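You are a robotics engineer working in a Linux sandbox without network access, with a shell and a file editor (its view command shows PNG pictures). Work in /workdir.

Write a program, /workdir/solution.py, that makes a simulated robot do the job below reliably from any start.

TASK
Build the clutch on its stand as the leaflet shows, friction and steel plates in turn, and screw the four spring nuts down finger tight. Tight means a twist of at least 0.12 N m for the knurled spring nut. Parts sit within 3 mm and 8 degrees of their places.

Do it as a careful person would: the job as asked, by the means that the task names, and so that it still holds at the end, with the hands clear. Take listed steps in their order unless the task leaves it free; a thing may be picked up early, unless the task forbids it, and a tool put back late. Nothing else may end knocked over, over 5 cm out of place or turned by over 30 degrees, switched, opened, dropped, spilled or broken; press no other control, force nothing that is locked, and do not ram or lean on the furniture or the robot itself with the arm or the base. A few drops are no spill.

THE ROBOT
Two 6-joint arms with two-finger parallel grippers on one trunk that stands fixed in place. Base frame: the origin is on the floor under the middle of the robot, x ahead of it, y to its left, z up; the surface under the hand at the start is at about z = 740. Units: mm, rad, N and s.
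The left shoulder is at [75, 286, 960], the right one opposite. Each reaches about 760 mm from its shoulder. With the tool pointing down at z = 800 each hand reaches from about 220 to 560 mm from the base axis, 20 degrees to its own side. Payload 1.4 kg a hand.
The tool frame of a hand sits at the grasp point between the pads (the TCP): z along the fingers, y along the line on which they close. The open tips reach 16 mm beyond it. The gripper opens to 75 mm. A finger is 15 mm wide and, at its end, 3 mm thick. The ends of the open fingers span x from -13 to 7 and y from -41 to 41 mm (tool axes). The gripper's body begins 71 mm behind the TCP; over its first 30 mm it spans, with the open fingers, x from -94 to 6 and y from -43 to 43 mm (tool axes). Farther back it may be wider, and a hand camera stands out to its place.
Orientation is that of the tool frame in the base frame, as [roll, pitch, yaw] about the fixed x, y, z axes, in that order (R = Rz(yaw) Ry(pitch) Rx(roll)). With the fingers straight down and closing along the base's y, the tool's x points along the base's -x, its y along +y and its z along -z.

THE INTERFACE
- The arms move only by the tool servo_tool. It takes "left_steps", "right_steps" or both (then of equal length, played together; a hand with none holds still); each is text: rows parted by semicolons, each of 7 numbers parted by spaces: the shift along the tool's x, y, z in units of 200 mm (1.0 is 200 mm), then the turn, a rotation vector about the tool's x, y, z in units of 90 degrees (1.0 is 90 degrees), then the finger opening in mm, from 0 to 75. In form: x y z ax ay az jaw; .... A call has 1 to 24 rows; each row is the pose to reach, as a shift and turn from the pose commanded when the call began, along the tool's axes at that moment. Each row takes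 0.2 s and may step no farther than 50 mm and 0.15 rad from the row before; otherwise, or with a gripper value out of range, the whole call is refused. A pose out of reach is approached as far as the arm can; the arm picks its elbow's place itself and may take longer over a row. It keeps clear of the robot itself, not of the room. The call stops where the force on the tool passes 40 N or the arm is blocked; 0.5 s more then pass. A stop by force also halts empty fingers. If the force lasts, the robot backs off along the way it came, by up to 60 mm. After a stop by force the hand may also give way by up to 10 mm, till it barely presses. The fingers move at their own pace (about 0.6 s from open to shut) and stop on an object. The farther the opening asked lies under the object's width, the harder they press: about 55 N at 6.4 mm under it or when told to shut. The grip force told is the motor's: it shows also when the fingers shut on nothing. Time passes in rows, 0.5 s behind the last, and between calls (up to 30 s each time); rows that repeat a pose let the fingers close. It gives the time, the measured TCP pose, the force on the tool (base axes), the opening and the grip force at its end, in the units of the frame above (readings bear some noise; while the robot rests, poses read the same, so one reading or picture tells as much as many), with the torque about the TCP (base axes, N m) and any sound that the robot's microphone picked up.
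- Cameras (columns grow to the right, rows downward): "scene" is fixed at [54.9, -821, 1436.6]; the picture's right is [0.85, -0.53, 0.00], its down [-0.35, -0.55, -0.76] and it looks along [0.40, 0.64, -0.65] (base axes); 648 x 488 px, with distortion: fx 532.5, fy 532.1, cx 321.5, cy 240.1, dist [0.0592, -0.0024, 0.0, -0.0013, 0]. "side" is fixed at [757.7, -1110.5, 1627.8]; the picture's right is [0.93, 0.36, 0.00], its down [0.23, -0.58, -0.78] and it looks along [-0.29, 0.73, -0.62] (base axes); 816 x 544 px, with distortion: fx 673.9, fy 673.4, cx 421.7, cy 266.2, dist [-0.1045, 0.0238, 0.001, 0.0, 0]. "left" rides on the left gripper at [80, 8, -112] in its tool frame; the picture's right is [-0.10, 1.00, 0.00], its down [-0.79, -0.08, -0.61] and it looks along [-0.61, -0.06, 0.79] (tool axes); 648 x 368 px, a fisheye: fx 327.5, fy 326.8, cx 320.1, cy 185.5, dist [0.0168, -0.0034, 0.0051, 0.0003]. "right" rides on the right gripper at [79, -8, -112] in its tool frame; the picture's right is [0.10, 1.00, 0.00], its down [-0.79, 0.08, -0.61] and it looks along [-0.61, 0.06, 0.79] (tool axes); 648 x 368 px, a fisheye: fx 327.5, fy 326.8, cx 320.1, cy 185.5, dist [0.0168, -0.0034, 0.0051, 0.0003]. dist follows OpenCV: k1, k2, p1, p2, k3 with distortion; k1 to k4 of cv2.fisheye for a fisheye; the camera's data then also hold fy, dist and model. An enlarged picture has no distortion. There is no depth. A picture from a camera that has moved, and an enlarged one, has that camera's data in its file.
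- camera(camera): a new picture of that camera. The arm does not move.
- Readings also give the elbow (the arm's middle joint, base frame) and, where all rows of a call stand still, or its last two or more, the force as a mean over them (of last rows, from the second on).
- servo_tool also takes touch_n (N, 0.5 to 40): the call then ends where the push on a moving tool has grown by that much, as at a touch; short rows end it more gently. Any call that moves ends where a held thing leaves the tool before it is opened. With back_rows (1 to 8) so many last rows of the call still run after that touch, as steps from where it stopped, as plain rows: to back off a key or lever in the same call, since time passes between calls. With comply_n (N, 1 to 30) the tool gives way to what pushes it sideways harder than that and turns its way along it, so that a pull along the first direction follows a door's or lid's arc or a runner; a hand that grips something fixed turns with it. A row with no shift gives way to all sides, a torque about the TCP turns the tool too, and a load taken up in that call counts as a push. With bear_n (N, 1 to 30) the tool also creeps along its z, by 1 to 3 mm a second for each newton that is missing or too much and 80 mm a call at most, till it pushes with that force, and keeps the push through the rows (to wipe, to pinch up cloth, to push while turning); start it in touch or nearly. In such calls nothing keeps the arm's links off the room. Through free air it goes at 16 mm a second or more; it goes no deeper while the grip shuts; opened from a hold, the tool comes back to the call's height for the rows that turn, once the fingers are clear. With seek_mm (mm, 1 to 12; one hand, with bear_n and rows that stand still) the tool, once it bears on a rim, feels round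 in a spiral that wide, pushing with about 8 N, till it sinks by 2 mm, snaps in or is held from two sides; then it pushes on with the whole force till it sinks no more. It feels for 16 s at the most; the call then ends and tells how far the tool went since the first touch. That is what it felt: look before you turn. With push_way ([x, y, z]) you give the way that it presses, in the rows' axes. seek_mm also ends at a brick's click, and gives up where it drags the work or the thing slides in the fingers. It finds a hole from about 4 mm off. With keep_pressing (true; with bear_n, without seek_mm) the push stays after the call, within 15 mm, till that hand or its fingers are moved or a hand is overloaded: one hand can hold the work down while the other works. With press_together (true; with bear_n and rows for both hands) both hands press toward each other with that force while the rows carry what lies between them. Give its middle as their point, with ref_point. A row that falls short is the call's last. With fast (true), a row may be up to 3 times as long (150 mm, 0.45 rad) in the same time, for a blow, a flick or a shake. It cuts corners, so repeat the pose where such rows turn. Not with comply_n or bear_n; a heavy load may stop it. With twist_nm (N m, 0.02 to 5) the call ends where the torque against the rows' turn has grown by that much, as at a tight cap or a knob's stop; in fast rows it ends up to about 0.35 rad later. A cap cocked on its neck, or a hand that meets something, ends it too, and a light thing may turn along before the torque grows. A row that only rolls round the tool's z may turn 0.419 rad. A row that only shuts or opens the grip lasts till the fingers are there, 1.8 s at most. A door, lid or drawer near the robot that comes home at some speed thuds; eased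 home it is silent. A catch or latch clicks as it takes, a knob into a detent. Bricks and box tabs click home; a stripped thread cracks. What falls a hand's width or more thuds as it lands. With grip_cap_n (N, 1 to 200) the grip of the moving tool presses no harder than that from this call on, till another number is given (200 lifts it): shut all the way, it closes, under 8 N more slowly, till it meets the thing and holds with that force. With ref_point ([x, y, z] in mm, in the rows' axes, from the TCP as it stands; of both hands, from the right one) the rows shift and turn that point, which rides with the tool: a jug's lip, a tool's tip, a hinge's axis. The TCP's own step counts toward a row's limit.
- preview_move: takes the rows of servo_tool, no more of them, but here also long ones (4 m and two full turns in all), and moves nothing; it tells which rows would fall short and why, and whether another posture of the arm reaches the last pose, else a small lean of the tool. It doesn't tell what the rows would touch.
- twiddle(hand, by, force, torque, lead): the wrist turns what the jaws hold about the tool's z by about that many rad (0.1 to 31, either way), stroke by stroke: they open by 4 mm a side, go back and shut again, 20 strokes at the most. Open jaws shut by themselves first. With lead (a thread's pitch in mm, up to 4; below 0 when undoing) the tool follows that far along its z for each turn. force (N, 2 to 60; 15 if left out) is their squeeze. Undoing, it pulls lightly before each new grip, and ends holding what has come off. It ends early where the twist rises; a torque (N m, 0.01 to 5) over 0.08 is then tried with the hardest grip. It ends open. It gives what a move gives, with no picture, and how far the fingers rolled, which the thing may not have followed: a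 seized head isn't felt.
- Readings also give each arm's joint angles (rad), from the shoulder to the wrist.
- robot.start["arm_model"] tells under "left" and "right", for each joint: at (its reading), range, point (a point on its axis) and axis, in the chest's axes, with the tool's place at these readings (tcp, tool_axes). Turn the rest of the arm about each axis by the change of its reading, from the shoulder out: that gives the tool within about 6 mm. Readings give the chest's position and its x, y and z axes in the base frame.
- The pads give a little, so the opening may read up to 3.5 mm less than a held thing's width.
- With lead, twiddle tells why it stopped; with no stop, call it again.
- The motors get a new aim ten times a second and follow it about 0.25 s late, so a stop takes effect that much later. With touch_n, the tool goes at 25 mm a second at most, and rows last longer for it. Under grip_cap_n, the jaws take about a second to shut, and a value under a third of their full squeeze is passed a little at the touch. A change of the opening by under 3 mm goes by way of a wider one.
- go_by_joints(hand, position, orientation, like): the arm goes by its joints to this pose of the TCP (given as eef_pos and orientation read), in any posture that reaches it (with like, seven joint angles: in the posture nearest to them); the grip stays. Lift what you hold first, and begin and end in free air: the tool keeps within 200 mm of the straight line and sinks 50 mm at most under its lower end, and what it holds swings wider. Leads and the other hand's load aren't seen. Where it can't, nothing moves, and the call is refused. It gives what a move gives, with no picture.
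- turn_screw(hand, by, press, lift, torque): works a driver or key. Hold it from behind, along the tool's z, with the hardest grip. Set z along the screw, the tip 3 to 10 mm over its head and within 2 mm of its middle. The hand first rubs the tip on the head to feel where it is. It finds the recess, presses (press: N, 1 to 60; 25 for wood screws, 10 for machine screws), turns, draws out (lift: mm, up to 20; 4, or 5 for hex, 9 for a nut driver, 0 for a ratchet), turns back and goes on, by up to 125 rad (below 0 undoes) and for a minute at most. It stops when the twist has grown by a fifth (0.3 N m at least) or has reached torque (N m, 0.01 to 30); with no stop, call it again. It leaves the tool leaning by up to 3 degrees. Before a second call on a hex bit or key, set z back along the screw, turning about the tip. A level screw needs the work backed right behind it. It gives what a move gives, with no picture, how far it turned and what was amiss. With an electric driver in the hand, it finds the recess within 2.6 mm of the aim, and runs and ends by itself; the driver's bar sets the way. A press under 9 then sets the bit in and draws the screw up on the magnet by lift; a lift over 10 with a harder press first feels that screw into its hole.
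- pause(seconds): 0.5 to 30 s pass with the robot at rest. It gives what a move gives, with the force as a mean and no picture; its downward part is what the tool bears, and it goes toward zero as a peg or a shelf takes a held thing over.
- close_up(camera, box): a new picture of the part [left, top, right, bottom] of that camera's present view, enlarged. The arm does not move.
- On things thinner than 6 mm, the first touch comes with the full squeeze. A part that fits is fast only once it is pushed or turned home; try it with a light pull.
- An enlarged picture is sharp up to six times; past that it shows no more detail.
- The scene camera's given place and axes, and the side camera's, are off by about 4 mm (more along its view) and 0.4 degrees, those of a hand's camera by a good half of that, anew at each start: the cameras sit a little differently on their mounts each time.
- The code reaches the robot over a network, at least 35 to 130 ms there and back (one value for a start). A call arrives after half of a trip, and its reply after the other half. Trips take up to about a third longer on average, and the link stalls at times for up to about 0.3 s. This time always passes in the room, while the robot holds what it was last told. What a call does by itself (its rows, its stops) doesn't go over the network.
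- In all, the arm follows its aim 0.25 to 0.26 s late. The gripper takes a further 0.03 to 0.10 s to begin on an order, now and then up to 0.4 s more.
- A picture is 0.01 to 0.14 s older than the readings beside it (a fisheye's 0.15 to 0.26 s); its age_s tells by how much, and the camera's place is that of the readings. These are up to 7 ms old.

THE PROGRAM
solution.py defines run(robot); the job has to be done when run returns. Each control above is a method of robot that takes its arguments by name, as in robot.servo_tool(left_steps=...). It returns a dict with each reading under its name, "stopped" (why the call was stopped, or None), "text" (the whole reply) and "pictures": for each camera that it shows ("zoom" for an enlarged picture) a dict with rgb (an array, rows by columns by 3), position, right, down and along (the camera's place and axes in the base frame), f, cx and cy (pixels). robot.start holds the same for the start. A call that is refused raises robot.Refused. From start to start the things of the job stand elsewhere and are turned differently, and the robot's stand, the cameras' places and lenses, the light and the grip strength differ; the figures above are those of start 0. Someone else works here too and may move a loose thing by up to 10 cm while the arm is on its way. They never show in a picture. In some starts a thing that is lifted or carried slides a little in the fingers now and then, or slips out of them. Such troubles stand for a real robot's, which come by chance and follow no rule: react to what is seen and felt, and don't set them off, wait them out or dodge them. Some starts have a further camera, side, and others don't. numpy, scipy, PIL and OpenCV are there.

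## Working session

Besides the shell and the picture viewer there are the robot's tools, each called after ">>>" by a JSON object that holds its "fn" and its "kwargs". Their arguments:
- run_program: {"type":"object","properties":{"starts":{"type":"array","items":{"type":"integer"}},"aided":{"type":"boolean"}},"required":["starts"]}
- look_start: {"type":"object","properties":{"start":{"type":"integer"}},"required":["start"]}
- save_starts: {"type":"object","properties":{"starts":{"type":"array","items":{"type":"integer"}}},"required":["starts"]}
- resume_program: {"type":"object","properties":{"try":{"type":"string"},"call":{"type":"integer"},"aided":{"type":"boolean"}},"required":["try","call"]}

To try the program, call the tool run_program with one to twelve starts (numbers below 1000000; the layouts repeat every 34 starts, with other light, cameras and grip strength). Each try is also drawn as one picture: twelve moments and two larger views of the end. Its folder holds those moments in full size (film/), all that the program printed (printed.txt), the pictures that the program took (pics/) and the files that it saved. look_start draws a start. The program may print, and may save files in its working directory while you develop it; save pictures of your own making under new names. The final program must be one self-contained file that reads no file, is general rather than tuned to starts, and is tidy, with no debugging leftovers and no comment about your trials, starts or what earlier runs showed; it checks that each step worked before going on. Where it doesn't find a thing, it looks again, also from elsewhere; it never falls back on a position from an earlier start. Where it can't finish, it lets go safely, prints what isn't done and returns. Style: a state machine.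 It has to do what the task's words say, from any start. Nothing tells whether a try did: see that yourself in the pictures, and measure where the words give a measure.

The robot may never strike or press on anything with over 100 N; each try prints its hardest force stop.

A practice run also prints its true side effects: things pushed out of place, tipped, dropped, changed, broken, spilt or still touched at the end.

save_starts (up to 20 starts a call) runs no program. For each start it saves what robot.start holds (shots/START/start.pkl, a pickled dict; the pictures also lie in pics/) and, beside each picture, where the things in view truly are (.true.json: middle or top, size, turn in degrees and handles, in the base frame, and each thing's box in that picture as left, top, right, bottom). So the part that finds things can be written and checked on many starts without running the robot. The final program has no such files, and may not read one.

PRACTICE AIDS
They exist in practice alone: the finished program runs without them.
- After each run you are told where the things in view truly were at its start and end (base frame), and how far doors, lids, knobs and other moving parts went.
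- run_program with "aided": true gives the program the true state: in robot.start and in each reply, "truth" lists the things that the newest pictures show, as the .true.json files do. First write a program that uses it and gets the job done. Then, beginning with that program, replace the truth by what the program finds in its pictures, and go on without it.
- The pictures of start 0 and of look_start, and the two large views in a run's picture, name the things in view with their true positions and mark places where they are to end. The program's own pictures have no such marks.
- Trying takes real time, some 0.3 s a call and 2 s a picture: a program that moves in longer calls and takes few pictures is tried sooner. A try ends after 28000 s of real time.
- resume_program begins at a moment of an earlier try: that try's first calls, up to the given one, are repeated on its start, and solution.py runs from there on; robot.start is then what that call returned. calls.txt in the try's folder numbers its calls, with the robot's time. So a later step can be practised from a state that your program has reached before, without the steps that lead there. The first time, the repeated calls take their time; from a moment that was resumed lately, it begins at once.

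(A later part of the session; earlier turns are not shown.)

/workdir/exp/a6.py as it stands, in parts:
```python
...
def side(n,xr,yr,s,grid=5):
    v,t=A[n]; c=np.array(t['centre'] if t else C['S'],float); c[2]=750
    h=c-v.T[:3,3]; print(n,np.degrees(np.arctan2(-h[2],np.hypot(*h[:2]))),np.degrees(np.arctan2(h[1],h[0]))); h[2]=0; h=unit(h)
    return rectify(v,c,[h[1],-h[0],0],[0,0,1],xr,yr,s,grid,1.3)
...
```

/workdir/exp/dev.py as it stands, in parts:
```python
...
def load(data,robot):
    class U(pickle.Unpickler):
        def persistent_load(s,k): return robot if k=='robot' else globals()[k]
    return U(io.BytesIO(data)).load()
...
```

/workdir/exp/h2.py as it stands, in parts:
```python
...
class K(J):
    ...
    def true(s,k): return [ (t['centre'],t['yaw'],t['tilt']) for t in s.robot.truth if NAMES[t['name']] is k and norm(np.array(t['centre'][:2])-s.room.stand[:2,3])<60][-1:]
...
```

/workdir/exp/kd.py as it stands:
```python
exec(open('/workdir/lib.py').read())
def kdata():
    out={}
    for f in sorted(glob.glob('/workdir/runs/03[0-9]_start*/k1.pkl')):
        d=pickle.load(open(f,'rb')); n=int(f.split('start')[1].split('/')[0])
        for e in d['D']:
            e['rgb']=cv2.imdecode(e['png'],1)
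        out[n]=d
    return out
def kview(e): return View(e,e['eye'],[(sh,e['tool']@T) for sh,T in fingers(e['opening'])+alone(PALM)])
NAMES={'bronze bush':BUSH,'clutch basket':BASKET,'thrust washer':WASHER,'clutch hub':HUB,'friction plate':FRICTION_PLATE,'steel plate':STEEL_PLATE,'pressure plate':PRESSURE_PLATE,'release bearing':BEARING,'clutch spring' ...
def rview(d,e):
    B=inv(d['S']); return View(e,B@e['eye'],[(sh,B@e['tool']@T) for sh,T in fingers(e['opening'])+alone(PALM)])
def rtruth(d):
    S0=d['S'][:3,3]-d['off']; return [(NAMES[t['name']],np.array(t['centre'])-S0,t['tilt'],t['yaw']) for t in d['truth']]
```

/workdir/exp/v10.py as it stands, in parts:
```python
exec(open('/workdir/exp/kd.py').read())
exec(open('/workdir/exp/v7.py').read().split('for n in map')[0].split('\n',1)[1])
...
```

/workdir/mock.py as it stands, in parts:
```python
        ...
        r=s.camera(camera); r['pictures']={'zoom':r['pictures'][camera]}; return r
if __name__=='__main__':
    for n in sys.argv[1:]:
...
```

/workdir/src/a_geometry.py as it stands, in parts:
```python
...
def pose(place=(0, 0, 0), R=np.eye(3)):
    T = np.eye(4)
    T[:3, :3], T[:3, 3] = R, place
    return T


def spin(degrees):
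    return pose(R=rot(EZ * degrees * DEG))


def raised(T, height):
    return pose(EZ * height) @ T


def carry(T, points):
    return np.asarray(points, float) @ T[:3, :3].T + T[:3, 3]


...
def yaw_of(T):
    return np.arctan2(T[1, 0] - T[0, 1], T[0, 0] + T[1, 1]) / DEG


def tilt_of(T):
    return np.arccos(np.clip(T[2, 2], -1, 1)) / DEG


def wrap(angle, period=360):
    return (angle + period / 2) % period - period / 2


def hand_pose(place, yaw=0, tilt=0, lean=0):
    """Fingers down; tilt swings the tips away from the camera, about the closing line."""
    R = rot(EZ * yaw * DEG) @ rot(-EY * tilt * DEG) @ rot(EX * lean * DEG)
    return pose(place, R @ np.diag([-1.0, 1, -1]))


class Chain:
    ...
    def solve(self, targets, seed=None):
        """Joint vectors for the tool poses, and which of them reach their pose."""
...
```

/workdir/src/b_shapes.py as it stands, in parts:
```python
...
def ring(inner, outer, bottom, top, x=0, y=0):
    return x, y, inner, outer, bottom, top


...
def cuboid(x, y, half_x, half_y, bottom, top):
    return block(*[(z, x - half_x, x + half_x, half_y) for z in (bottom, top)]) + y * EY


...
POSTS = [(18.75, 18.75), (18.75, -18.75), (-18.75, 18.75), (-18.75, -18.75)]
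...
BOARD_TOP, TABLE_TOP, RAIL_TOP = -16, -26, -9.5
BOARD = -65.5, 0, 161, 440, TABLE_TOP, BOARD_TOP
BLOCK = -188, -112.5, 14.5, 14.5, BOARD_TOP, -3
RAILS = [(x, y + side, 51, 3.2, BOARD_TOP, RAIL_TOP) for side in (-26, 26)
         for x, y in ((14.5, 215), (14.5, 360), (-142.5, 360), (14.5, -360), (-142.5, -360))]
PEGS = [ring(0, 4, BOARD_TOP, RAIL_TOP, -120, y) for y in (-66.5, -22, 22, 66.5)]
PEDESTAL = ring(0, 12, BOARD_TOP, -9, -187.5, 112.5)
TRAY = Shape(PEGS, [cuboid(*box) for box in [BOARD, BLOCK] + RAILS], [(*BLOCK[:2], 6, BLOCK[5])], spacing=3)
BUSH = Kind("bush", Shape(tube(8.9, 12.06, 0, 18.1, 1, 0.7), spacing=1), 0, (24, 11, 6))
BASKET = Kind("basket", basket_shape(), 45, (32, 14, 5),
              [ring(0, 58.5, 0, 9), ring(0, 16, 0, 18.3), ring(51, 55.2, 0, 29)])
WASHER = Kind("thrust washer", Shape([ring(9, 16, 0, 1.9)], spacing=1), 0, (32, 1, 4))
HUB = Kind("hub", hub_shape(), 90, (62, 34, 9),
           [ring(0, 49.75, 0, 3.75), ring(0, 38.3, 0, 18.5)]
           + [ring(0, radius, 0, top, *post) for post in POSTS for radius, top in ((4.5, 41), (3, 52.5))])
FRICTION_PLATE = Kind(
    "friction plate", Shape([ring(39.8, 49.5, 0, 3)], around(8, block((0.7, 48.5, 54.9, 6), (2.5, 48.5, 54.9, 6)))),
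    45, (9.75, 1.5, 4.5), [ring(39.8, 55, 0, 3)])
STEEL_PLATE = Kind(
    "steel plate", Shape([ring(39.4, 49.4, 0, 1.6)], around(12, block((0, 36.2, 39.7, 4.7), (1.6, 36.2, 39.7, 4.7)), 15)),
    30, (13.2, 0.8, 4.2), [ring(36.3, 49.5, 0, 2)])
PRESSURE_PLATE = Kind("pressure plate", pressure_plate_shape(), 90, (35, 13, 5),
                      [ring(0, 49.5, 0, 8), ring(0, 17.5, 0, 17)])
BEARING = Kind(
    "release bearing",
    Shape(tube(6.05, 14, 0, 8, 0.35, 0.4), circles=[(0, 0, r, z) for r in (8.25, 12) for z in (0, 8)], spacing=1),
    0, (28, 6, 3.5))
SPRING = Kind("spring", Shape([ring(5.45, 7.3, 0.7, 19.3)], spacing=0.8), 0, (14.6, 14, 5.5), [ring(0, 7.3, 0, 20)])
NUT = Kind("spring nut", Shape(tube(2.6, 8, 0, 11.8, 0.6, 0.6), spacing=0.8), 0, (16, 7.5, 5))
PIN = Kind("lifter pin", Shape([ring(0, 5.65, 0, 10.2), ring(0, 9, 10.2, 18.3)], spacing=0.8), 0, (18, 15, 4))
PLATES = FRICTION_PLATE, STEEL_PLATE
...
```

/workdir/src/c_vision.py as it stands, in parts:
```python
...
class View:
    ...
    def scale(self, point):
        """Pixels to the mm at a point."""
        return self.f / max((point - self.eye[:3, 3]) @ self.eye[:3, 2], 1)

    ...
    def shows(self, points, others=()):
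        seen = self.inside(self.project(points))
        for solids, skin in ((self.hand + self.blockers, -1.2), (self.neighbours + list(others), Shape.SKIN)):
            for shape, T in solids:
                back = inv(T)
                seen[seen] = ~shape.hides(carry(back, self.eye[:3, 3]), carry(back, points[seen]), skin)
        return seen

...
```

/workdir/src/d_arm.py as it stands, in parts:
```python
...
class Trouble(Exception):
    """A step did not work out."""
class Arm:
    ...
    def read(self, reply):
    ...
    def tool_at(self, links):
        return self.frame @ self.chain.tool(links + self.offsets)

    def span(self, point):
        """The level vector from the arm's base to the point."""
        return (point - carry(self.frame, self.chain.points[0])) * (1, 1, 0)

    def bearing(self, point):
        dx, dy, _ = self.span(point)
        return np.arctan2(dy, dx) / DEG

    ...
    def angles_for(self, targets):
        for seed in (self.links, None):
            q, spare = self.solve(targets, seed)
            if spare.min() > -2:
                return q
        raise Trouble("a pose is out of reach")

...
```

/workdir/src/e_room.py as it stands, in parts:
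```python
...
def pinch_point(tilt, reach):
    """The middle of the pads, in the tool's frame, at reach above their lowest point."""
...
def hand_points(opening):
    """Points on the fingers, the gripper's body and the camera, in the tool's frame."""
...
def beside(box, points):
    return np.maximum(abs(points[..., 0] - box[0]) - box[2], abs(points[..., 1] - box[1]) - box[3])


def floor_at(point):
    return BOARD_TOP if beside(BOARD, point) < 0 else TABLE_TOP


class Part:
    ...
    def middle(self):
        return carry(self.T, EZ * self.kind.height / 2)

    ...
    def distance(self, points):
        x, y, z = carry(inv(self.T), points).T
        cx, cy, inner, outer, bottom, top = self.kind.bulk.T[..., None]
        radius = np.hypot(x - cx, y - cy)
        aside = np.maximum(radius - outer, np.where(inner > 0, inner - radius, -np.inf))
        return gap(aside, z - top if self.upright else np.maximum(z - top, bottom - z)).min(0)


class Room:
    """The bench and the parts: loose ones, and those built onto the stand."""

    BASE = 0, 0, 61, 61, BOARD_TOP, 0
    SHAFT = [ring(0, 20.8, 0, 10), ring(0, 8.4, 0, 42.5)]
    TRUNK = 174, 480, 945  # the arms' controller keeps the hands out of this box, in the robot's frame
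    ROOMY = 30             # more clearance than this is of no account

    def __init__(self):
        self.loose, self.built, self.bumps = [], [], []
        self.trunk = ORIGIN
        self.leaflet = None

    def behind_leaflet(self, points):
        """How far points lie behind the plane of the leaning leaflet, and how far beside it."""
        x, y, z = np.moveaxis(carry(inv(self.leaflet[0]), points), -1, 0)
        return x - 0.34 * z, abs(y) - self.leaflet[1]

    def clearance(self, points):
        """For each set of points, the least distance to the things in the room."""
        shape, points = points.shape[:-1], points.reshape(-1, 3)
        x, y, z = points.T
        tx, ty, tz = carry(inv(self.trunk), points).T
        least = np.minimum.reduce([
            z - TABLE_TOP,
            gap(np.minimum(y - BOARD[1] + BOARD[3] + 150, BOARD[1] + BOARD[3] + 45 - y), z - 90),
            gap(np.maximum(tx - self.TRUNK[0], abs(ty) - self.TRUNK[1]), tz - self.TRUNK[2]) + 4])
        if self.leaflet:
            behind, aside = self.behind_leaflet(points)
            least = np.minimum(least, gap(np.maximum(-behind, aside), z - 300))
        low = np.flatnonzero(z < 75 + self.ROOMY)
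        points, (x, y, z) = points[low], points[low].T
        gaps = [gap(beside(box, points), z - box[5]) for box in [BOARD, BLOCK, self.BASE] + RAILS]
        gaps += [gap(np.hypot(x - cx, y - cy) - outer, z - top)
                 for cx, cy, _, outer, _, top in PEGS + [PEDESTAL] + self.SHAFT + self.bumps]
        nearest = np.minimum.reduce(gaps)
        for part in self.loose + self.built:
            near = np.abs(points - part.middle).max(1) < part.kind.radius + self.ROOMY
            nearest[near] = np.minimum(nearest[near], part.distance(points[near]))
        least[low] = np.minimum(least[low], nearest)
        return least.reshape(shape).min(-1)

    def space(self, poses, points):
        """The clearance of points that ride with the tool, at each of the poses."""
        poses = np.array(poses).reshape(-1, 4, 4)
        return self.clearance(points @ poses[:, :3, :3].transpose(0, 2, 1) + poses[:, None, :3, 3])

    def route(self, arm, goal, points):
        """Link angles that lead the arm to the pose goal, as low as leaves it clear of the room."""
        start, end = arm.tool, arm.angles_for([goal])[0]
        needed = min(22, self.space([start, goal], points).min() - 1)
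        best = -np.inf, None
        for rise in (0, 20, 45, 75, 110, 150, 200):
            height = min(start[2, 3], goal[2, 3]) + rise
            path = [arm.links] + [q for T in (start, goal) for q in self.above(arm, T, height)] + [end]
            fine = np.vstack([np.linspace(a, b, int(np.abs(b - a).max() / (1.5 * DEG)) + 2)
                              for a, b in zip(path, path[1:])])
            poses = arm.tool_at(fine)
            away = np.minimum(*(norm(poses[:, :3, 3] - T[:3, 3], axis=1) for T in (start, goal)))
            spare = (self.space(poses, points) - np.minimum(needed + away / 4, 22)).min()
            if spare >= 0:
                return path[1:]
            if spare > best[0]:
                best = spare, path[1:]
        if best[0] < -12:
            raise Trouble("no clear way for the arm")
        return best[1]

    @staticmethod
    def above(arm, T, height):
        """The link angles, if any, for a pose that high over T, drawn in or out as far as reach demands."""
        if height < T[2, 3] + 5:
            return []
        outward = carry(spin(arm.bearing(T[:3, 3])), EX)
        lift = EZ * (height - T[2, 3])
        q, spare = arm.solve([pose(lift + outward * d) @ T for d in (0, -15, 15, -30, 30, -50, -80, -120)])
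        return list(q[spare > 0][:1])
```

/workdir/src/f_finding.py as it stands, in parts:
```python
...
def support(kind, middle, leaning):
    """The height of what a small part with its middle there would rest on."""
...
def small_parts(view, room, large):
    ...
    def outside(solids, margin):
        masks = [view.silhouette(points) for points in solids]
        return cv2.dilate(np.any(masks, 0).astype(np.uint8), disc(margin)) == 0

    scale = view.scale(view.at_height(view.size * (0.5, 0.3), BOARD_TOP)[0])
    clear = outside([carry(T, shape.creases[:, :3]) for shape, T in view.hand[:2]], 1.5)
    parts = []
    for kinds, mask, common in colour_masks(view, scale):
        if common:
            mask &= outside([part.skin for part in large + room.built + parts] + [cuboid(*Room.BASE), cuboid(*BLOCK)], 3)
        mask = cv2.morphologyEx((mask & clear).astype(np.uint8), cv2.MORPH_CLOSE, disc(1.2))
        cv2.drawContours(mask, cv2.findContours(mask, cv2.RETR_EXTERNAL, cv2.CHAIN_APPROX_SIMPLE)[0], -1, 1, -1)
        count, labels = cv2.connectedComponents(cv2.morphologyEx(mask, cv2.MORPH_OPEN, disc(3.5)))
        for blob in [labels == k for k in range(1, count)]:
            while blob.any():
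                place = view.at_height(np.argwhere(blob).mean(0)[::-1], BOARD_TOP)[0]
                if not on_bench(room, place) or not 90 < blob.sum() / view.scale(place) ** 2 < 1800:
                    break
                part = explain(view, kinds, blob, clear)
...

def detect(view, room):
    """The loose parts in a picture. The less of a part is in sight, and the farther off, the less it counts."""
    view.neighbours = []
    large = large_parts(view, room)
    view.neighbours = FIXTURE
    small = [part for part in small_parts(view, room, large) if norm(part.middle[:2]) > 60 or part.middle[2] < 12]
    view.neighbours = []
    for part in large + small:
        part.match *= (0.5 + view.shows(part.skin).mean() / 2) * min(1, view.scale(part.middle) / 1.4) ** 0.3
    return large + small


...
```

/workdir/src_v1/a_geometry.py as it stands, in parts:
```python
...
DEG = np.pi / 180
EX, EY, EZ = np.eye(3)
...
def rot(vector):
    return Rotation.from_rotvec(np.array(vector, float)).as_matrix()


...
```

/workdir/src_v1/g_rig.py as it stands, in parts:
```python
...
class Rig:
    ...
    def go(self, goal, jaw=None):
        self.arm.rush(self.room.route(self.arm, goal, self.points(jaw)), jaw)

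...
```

View /workdir/v/a.png

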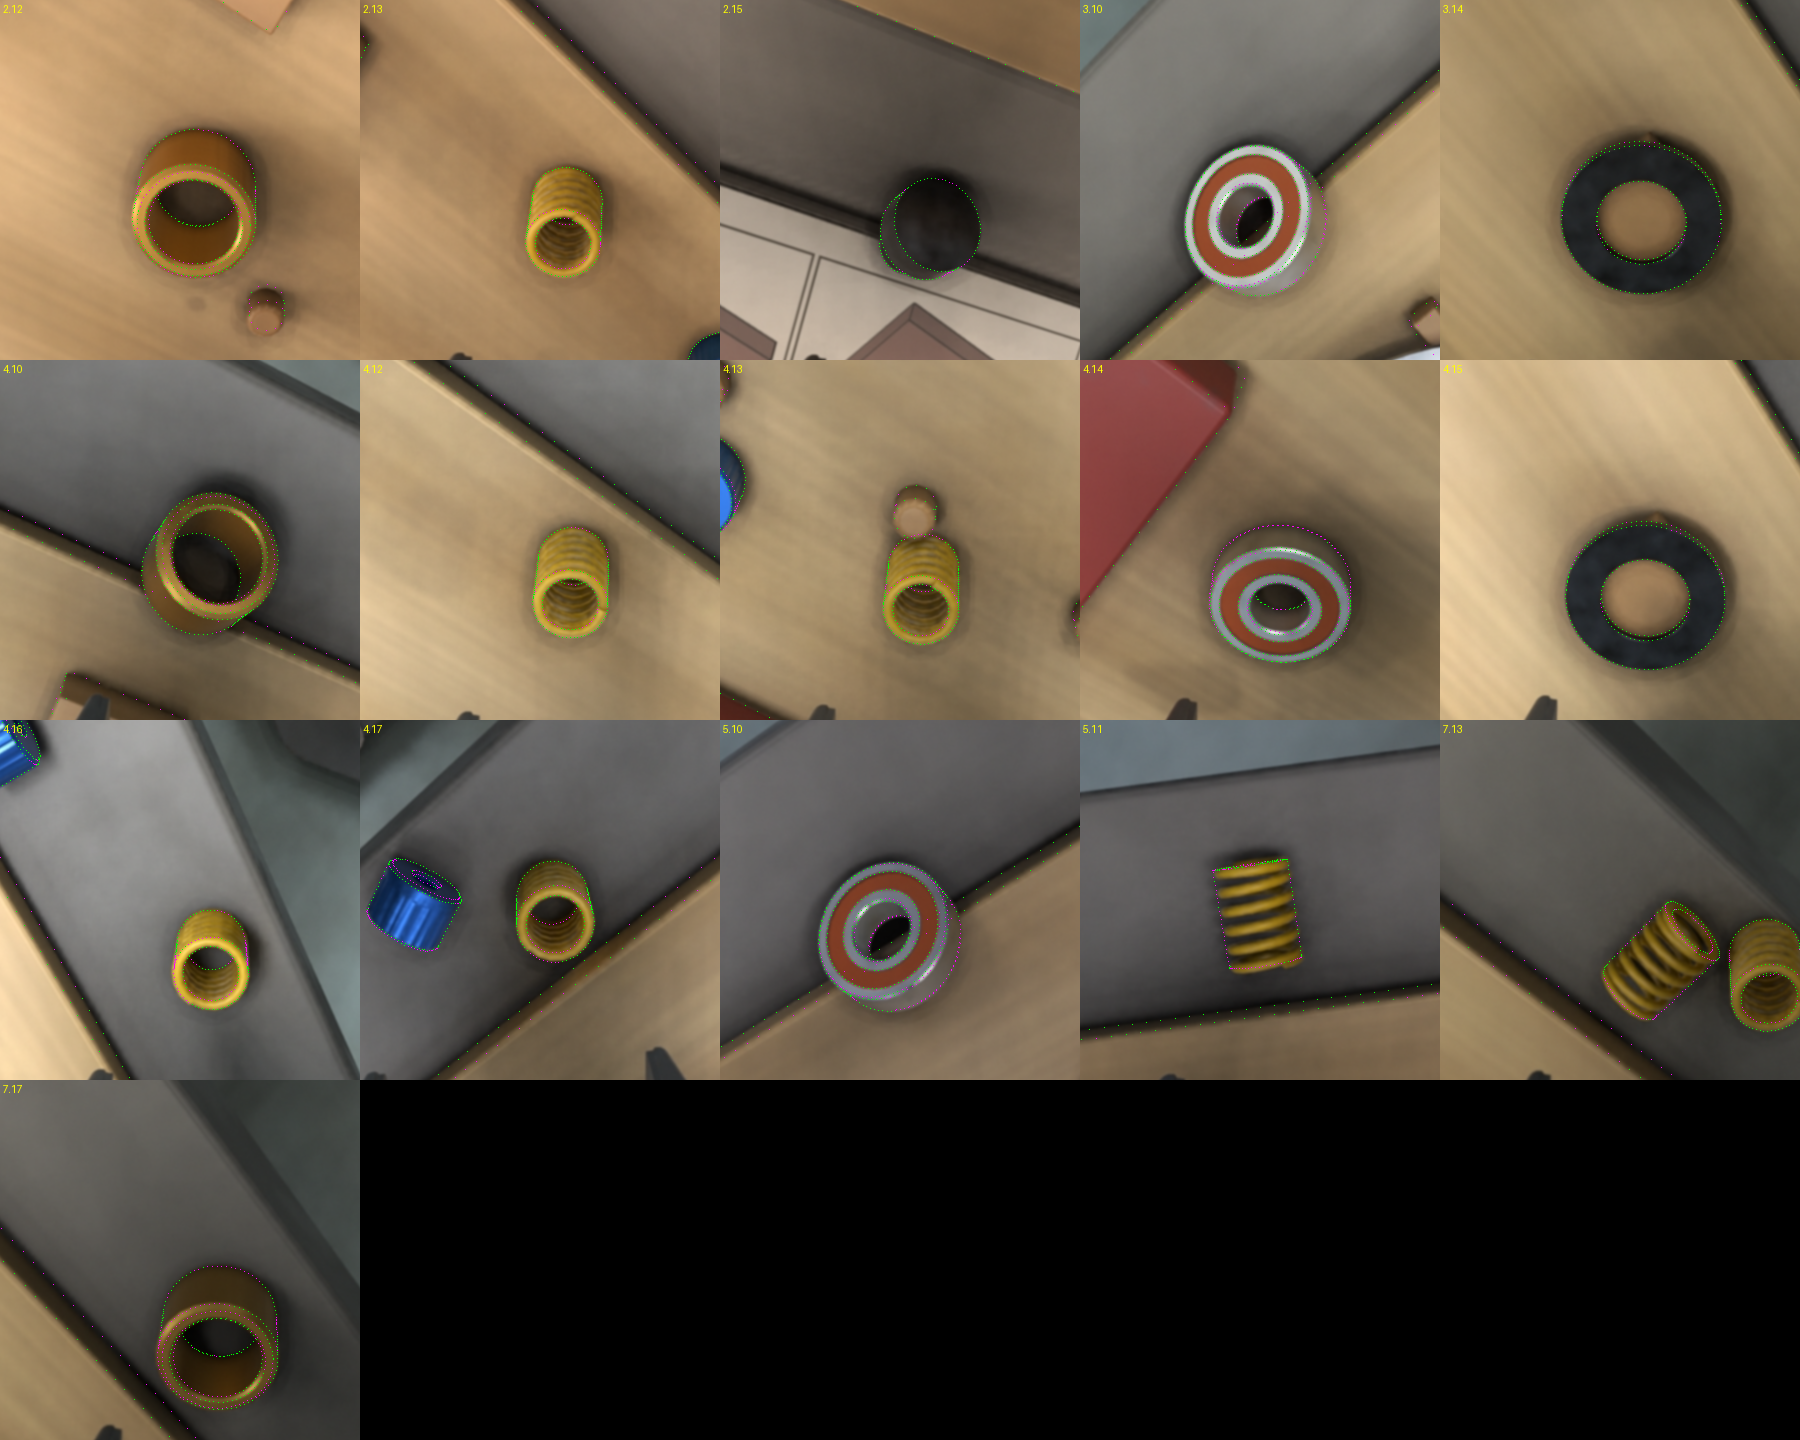

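```bash
cd /workdir; python3 - <<'E'
p='src/b_shapes.py'; s=open(p).read()
s=s.replace("PEDESTAL = ring(0, 12,","PEDESTAL = ring(0, 14,").replace("(14.6, 14, 5.5)","(14.6, 10.5, 5.5)")
open(p,'w').write(s)
p='src/e_room.py'; s=open(p).read()
a=s.index('class Room:'); b=s.index('    @staticmethod')
s=s[:a]+'''class Room:
    """The bench and the parts: loose ones, and those built onto the stand."""

    BASE = 0, 0, 61, 61, BOARD_TOP, 0
    SHAFT = [ring(0, 20.8, 0, 10), ring(0, 8.4, 0, 42.5)]
    TRUNK = 174, 480, 945  # the arms' controller keeps the hands out of this box, in the robot's frame
    ROOMY = 25             # more clearance than this is of no account
    CRUISE = 45            # no loose part is taller, wherever it may have been put

    def __init__(self):
        self.loose, self.built = [], []
        self.trunk = ORIGIN
        self.leaflet = None

    def fitted(self, kind):
        return [part for part in self.built if part.kind is kind]

    def behind_leaflet(self, points):
        """How far points lie behind the plane of the leaning leaflet, and how far beside it."""
        x, y, z = np.moveaxis(carry(inv(self.leaflet[0]), points), -1, 0)
        return x - 0.34 * z, abs(y) - self.leaflet[1]

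    def clearance(self, points, floor):
        """For each set of points, the least distance to the things that rise above floor."""
        shape, points = points.shape[:-1], points.reshape(-1, 3)
        _, y, z = points.T
        tx, ty, tz = carry(inv(self.trunk), points).T
        least = np.minimum(gap(np.minimum(y + BOARD[3] + 150, BOARD[3] + 45 - y), z - 90),
                           gap(np.maximum(tx - self.TRUNK[0], abs(ty) - self.TRUNK[1]), tz - self.TRUNK[2]) + 4)
        if floor < TABLE_TOP:
            least = np.minimum(least, z - TABLE_TOP)
        if self.leaflet:
            behind, aside = self.behind_leaflet(points)
            least = np.minimum(least, gap(np.maximum(-behind, aside), z - 300))
        low = np.flatnonzero(z < 75 + self.ROOMY)
        points, nearest = points[low], least[low]
        x, y, z = points.T
        for box in [BOARD, BLOCK, self.BASE] + RAILS:
            near = (beside(box, points) < self.ROOMY) & (box[5] > floor)
            nearest[near] = np.minimum(nearest[near], gap(beside(box, points[near]), z[near] - box[5]))
        for cx, cy, _, outer, _, top in PEGS + [PEDESTAL] + self.SHAFT:
            nearest = np.minimum(nearest, gap(np.hypot(x - cx, y - cy) - outer, z - top))
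        for part in self.loose + self.built:
            cx, cy, cz = part.middle
            near = np.maximum.reduce([abs(x - cx), abs(y - cy), z - cz]) < part.kind.radius + self.ROOMY + 3
            nearest[near] = np.minimum(nearest[near], part.distance(points[near]))
        least[low] = nearest
        return least.reshape(shape).min(-1)

    def space(self, poses, points, floor=-np.inf):
        """The clearance of points that ride with the tool, at each of the poses."""
        poses = np.array(poses).reshape(-1, 4, 4)
        return self.clearance(points @ poses[:, :3, :3].transpose(0, 2, 1) + poses[:, None, :3, 3], floor)

    def route(self, arm, goal, points):
        """Link angles that lead the arm to the pose goal, as low as leaves it clear of the room."""
        def leeway(poses):
            lowest = (poses[:, 2, :3] @ points.T).min(1) + poses[:, 2, 3]
            return np.minimum(self.space(poses, points), lowest - self.CRUISE + 22)

        start, end = arm.tool, arm.angles_for([goal])[0]
        ends = np.array([start, goal])
        needed = leeway(ends) - 1
        best = -np.inf, None
        for rise in (0, 20, 45, 75, 110, 150, 200):
            height = min(start[2, 3], goal[2, 3]) + rise
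            path = [arm.links] + [q for T in ends for q in self.above(arm, T, height)] + [end]
            fine = np.vstack([np.linspace(a, b, int(np.abs(b - a).max() / (1.5 * DEG)) + 2)
                              for a, b in zip(path, path[1:])])
            poses = arm.tool_at(fine)
            away = norm(poses[:, None, :3, 3] - ends[:, :3, 3], axis=2)
            spare = (leeway(poses) - np.minimum((needed + away / 4).min(1), 22)).min()
            if spare >= 0:
                return path[1:]
            if spare > best[0]:
                best = spare, path[1:]
        if best[0] < -12:
            raise Trouble("no clear way for the arm")
        return best[1]

'''+s[b:]
open(p,'w').write(s)

p='src/f_finding.py'; s=open(p).read()
s=s.replace('''        if common:
            mask &= outside([part.skin for part in large + room.built + parts] + [cuboid(*Room.BASE), cuboid(*BLOCK)], 3)
''','''        covers = [part.skin for part in room.built if common or part.kind in kinds]
        if common:
            covers += [part.skin for part in large + parts] + [cuboid(*Room.BASE), cuboid(*BLOCK)]
        if covers:
            mask &= outside(covers, 3)
''')
s=s.replace('''    small = [part for part in small_parts(view, room, large) if norm(part.middle[:2]) > 60 or part.middle[2] < 12]
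''','''    small = small_parts(view, room, large + [part for part in room.loose if part.kind.large and not plain(view, part)])
''')
s=s.replace('''def detect(view''','''def plain(view, part):
    """Whether the picture could not miss the part, were it there."""
    return view.scale(part.middle) > 2 and view.shows(part.skin).mean() > 0.8


def detect(view''')
open(p,'w').write(s)
E
cat > src/g_plan.py <<'E'


# ---------------------------------------------------------------------------
# Planning: the leaflet's steps, how to take hold of a part, and where to bring it.
# ---------------------------------------------------------------------------

class Step:
    """One part to fit, with the heights of its underside.

    seat: where it belongs. gate: where it meets the rim that it has to pass, if it is held
    till then. release: the range in which to let it go. within: how well to aim, in mm.
    mate: the part whose place and turn it has to follow.
    """

    def __init__(self, kind, seat, gate, release, within, mate=None):
        self.kind, self.seat, self.gate, self.release, self.within, self.mate = kind, seat, gate, release, within, mate

    def datum(self, room):
        T = room.fitted(self.mate)[0].T if self.mate else ORIGIN
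        return pose((*T[:2, 3], self.seat)) @ spin(yaw_of(T))

    def places(self, room):
        """The places that are free for the part, in the datum's frame."""
        if self.kind not in (SPRING, NUT):
            return [ORIGIN]
        places = [pose((*post, 0)) for post in POSTS]
        return [T for T in places
                if all(norm((self.datum(room) @ T - part.T)[:2, 3]) > 12 for part in room.fitted(self.kind))]


STEPS = [
    Step(BUSH, 10, 39, (11.5, 20), 0.8),
    Step(BASKET, 10, 28.5, (11.5, 15), 1.5),
    Step(WASHER, 28.2, 39, (31.5, 36), 1.2),
    Step(HUB, 19.3, 30, (21, 25), 0.8),
    Step(FRICTION_PLATE, 22.8, None, (39.5, 47), 1.0, BASKET),
    Step(STEEL_PLATE, 25.6, None, (39.5, 47), 1.0, HUB),
    Step(FRICTION_PLATE, 27.3, None, (39.5, 47), 1.0, BASKET),
    Step(STEEL_PLATE, 30.1, None, (39.5, 47), 1.0, HUB),
    Step(FRICTION_PLATE, 32, None, (39.5, 47), 1.0, BASKET),
    Step(PRESSURE_PLATE, 35, 71.8, (55, 66), 1.2, HUB),
    Step(BEARING, 47.2, 52, (49.5, 53.5), 0.7, PRESSURE_PLATE),
    *[Step(SPRING, 42, 71.8, (44, 58), 1.3, HUB)] * 4,
    *[Step(NUT, 60.5, 71.8, (68.5, 72), 0.7, HUB)] * 4,
    Step(PIN, 45, 55.2, (46, 52), 0.6, BEARING),
]

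TILTS = -25, -12, 0, 15, 30, 45
GAP = 5.5       # between each open finger and the part that it is about to take
LET_GO = 2.5    # between each finger and the part that it has let go of
RIGHTING = {BUSH: 28, SPRING: 20, NUT: 28, BEARING: 35, WASHER: 35, PIN: 8}  # let go at this tilt, it still stands up


class Grasp:
    """A tool pose in a part's frame, the part's width between the pads, and what speaks against it."""

    def __init__(self, local, width, gap, handicap):
        self.local, self.width, self.handicap = local, width, handicap
        self.opening = min(75, width + 2 * gap)


class Plan:
    """Which arm takes which part, and how. spot is the tool pose that sets it down, if it isn't to be fitted yet."""

    def __init__(self, rating, arm, part, grasp=None, spot=None):
        self.rating, self.arm, self.part, self.grasp, self.spot = rating, arm, part, grasp, spot


def hand_tilt(T):
    return np.arctan2(-T[..., 2, 0], -T[..., 2, 2]) / DEG


def hand_yaw(T):
    return np.arctan2(-T[..., 0, 1], T[..., 1, 1]) / DEG


def pinches(part):
    """Where a part can be pinched as it lies: the point, the hand's yaw, the width and the fingers' reach."""
    kind, yaw = part.kind, yaw_of(part.T)
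    if kind in PLATES:
        rims = [(0, 39.8, 54.9), (22.5, 39.8, 49.5)] if kind is FRICTION_PLATE else [(15, 36.2, 49.4), (0, 39.4, 49.4)]
        return [(carry(part.T @ spin(a), ((inner + outer) / 2, 0, kind.pinch)), yaw + a + turn, outer - inner, kind.reach)
                for first, inner, outer in rims for a in np.arange(first, 360, kind.period) for turn in (-90, 90)]
    point = carry(part.T, EZ * kind.pinch) if part.upright or kind is PIN else part.middle
    if part.upright or tilt_of(part.T) > 165:
        yaws = yaw + np.arange(45, 360, 90) if kind is HUB else np.arange(0, 360, 15)
        return [(point, a, kind.width, kind.reach if part.upright else 2) for a in yaws]
    along = np.arctan2(part.T[1, 2], part.T[0, 2]) / DEG
    found = [(point, along + turn, kind.width, 5) for turn in (0, 180)]
    if abs(tilt_of(part.T) - 90) < 20:
        found += [(part.middle, along + turn, kind.height, 5) for turn in (-90, 90)]
    return found


def grasps(part, cramped):
    """The ways to take a part; where it is cramped, also shallower, off centre or with less of a gap."""
    shallower = 3 if part.kind in PLATES or not part.upright else 2 if part.kind is PIN else min(part.kind.height / 3, 6)
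    ways = [(0, 0, GAP)]
    if cramped:
        ways = [(up, along, gap) for up in (0, shallower) for along in (0, -3, 3)[:1 if part.kind.large else 3]
                for gap in (GAP, 3.5)]
    back, found = inv(part.T), []
    for point, yaw, width, reach in pinches(part):
        for tilt in TILTS:
            tool = hand_pose(point, yaw, tilt) @ pose(-pinch_point(tilt, reach))
            level = carry(spin(yaw), EX)
            found += [Grasp(back @ pose(up * EZ + along * level) @ tool, width, gap, 2 * (up > 0) + abs(along) / 2)
                      for up, along, gap in ways]
    return found


def rate(room, arm, poses, opening, floor=-np.inf):
    """How good each tool pose is: by clearance, reach to spare and an easy posture. Below 0 it won't do."""
    poses = np.array(poses)
    opening = np.broadcast_to(opening, len(poses))
    spare, space = arm.solve(poses)[1], np.full(len(poses), -10.0)
    for jaw in set(opening[spare > 0]):
        some = (spare > 0) & (opening == jaw)
        space[some] = room.space(poses[some], hand_points(jaw), floor)
    askew = np.abs(wrap(hand_yaw(poses) - arm.bearing(poses[0, :3, 3]))) / 60 + np.abs(hand_tilt(poses) - 15) / 25
    return np.where(space > 0, 5 + 2.5 * np.minimum(space, 4) + np.minimum(spare, 12) / 4 - askew, space - 1)


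def best_place(room, arm, step, hold, width):
    """The place and turn, in the datum's frame, at which the arm best fits a part that it holds so; and its rating."""
    turns = np.arange(0, 360, 15 if step.kind is BASKET else step.kind.period or 15)
    places = np.array([place @ spin(turn) for place in step.places(room) for turn in turns])
    tools = raised(step.datum(room), step.release[1] - step.seat) @ places @ inv(hold)
    rating = rate(room, arm, tools, width + 2 * LET_GO)
    rating[arm.solve(raised(tools, (step.gate or 0) + 25 - min(step.gate or 0, step.release[1])))[1] < -1] = -10
    return places[rating.argmax()], rating.max()


def free_spots(room, arm, builder, part):
    """Clear places on the board that both arms reach, with ratings; the best few."""
    grid = np.array([(x, y, BOARD_TOP + 2.0) for x in range(-195, 70, 15) for y in range(-405, 410, 15)])
    room_for = part.kind.radius + (4 if part.kind.large else 16)
    a = np.arange(12) * np.pi / 6
    disc = np.vstack([np.c_[r * np.cos(a), r * np.sin(a), 0 * a] for r in np.linspace(3, room_for, 4)])
    space = np.minimum(room.clearance(grid[:, None] + disc, BOARD_TOP), -beside(BOARD, grid) - room_for)
    grid, rating = grid[space > 4], np.minimum(space[space > 4], 20) / 5
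    if not len(grid):
        return []
    top = np.array([0, 0, 70.0])
    tilts = np.array([0, 15, 30, 45])
    tilt = tilts[np.argmax(builder.solve([hand_pose(top, builder.bearing(top), t) for t in tilts])[1] > 5 - tilts / 4.4)]
    for hand, lean in ((builder, tilt), (arm, 45)):
        poses = np.array([hand_pose(point + 15 * EZ, hand.bearing(point), lean) for point in grid])
        spare = np.minimum(hand.solve(poses)[1], room.space(poses, hand_points(30)[-42:]))
        rating += np.where(spare > 0, np.minimum(spare, 15) / 4, -20)
    rating -= norm(grid - part.middle, axis=1) / 120
    spots = []
    for k in np.argsort(-rating):
        if rating[k] > -8 and len(spots) < 6 and all(norm(grid[k] - point) > 50 for point, _ in spots):
            spots.append((grid[k] - 2 * EZ, rating[k]))
    return spots


def best_spot(room, arm, spots, part, hold, width):
    """The tool pose that best sets down a part held so, and its rating.

    It is best left standing. One that lies may also be laid along the arm, to be stood up from there.
    """
    kind, poses, bonuses = part.kind, [], []
    for tilt in list(range(-30, 48, 5)) + [48] if not kind.large else [hand_tilt(part.T @ inv(hold))]:
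        T = hand_pose((0, 0, 0), 0, tilt) @ hold
        lean = tilt_of(T) if kind is PIN else min(tilt_of(T), 180 - tilt_of(T))
        if lean < RIGHTING.get(kind, 5):
            bonus, yaws = 6 - 2.5 * lean / RIGHTING.get(kind, 5), range(-90, 91, 30)
        elif abs(lean - 88) < 22 and not part.upright:
            along = np.arctan2(T[1, 2], T[0, 2]) / DEG
            bonus, yaws = -2 - abs(lean - 88) / 10, [wrap(-along + turn) for turn in (-20, 0, 20, 160, 180, 200)]
        else:
            continue
        drop = max(0.0, carry(T, kind.skin)[:, 2].min() - carry(hand_pose((0, 0, 0), 0, tilt), hand_points(0))[:, 2].min())
        if drop < 4.5:
            foot = np.r_[carry(T, EZ * kind.height / 2)[:2], carry(T, kind.skin)[:, 2].min() - drop]
            for point, rating in spots:
                poses += [pose(point) @ spin(arm.bearing(point) + yaw) @ hand_pose(-foot, 0, tilt) for yaw in yaws]
                bonuses += [bonus + rating / 2 - drop / 3] * len(yaws)
    if not poses:
        return None, -np.inf
    rating = rate(room, arm, poses, width + 2 * GAP, BOARD_TOP)
    rating = np.where(rating > 0, rating / 2 + bonuses, -np.inf)
    return poses[rating.argmax()], rating.max()


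def make_plan(room, arm, builder, step, part, misses):
    """The best that the arm can do with the part: fit it, or else bring it to where that is easier."""
    floor = support(part.kind, part.middle, not part.upright) if part.kind is not WASHER else floor_at(part.middle)
    best, spots = Plan(-np.inf, arm, part), None
    for cramped in (False, True):
        ways = grasps(part, cramped)
        tools = part.T @ np.array([grasp.local for grasp in ways])
        rating = rate(room, arm, tools, [grasp.opening for grasp in ways], floor)
        able = rating > 0
        rating -= [grasp.handicap for grasp in ways]
        for hand, tool in misses:
            alike = (norm(tools[:, :3, 3] - tool[:3, 3], axis=1) < 15) & (abs(wrap(hand_yaw(tools) - hand_yaw(tool), 180)) < 25)
            rating -= 4 * alike * (hand is arm)
        kinds = {}
        for k in np.argsort(-rating):
            if able[k]:
                sort = round(hand_tilt(tools[k])), ways[k].width, np.sign(np.round(ways[k].local[:3, 3] @ ways[k].local[:3, 1] / 20))
                kinds.setdefault(sort + (() if part.upright else (round(hand_yaw(tools[k]) / 45),)), k)
        for k in kinds.values() if part.upright else ():
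            if rating[k] + 10 > best.rating:
                placing = best_place(room, arm, step, inv(ways[k].local), ways[k].width)[1]
                if placing > 0 and min(rating[k], placing + 3) + 10 > best.rating:
                    best = Plan(min(rating[k], placing + 3) + 10, arm, part, ways[k])
        for k in list(kinds.values())[:10] if best.rating < 19 else ():
            spots = free_spots(room, arm, builder, part) if spots is None else spots
            spot, setting = best_spot(room, arm, spots, part, inv(ways[k].local), ways[k].width)
            if 0.6 * rating[k] + 0.5 * setting > best.rating:
                best = Plan(0.6 * rating[k] + 0.5 * setting, arm, part, ways[k], spot)
        if rating.max() > 13 and best.grasp:
            break
    return best
E
cat > exp/p1.py <<'E'
exec(open('/workdir/exp/kd.py').read())
class Rob:
    def __init__(s,st): s.start=st
def setup(n):
    st=pickle.load(open(f'/workdir/shots/{n}/start.pkl','rb')); T={}
    for f in glob.glob(f'/workdir/shots/{n}/pics/*.true.json'):
        j=json.load(open(f)); j=j if isinstance(j,list) else j['things']
        for t in j: T[(t['name'],tuple(t['centre']))]=t
    T=list(T.values()); w=[t for t in T if t['name']=='thrust washer'][0]['centre']; S=np.array([w[0]+187,w[1]-112,766.])
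    arms=[Arm(Rob(st),s) for s in ('right','left')]
    for a in arms: a.frame=pose(-S)
    room=Room(); room.trunk=pose(-S); room.leaflet=pose([150,0,-26]),230
    for t in T:
        k=NAMES[t['name']]; room.loose.append(Part(k,pose(np.array(t['centre'])-S)@spin(t['yaw'])@pose(R=rot(EY*t['tilt']*DEG))@pose(-EZ*k.height/2),.6))
    return S,arms,room
if __name__=='__main__':
  for n in map(int,sys.argv[1:]):
    S,arms,room=setup(n); builder=min(arms,key=lambda a:norm(a.span(np.zeros(3)))); out=[]; t0=time.time()
    for step in STEPS:
        if step.kind is NUT: room.loose.append(Part(NUT,pose([-90,100,-16])))
        for move in range(4):
            P=[make_plan(room,a,builder,step,p,[]) for p in room.loose if p.kind is step.kind for a in arms]
            if not P: out.append('(%s?)'%step.kind.name); break
            b=max(P,key=lambda p:p.rating)
            if b.grasp is None: out.append('**%s NOPLAN %s t%.0f**'%(step.kind.name,b.part.middle.round(),tilt_of(b.part.T))); room.loose.remove(b.part); break
            room.loose.remove(b.part); tool=b.part.T@b.grasp.local
            if b.spot is None:
                out.append('%s%s%.0f/%.0f'%(step.kind.name.split()[-1][:2] if not step.kind.large else step.kind.name[:2],b.arm.side[0].upper(),hand_tilt(tool),b.rating)); break
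            T=b.spot@inv(b.grasp.local); m=Part(step.kind,T).middle; lean=tilt_of(T) if step.kind is PIN else min(tilt_of(T),180-tilt_of(T))
            out.append('[%s %s t%.0f %.0f>%.0f @%.0f,%.0f res%.0f r%.0f]'%(step.kind.name,b.arm.side[0],tilt_of(b.part.T),hand_tilt(tool),hand_tilt(b.spot),m[0],m[1],lean,b.rating))
            if lean<40: T=pose([*m[:2],-16+6.5*(step.kind in PLATES)])@spin(yaw_of(T))
            else: T=pose([*m[:2],-16+step.kind.radius-(step.kind is PIN)])@spin(np.arctan2(T[1,2],T[0,2])/DEG)@pose(R=rot(EY*(76 if step.kind is PIN else 90)*DEG))@pose(-EZ*step.kind.height/2)
            room.loose.append(Part(step.kind,T))
        room.built.append(Part(step.kind,step.datum(room)@step.places(room)[0]))
    print(n,S[:2],builder.side,' '.join(out),'%.0fs'%(time.time()-t0),flush=True)
E
python3 exp/p1.py 0 7 20
```

```text
0 [ 500. -110.] right buR30/27 baR15/26 waR15/28 huR15/27 frL30/26 stR30/26 frR45/26 stR30/26 frL30/25 prR15/26 beR15/26 spR15/28 spR15/28 spR15/28 spR15/28 nuR15/28 nuR15/28 nuR15/28 nuR15/28 piR15/28 8s
7 [ 600. -160.] right buR30/27 baR30/25 waR30/27 huR30/27 frR45/26 stR30/26 frR45/24 stR45/26 [friction plate l t0 15>15 @-120,240 res0 r18] frR30/27 prR30/25 beR30/27 spR30/27 spR30/26 spR45/25 [spring r t90 45>-30 @-180,-15 res15 r18] spR30/27 nuR30/27 nuR30/27 nuR30/27 nuR30/27 piR45/27 18s
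20 [ 600. -260.] right [bush r t90 15>15 @-120,-120 res90 r17] [bush r t90 45>-30 @-105,-180 res15 r18] buR30/27 baR30/25 waR30/27 huR30/27 frR30/27 stR30/26 frR30/25 stR45/26 [friction plate l t0 30>30 @-120,240 res0 r18] frR15/28 prR30/25 **release bearing NOPLAN [-176. -450.  -16.] t27** spR15/28 spR15/28 spR15/28 spR30/23 nuR15/28 nuR15/28 nuR15/28 nuR15/28 piR30/27 15s
```

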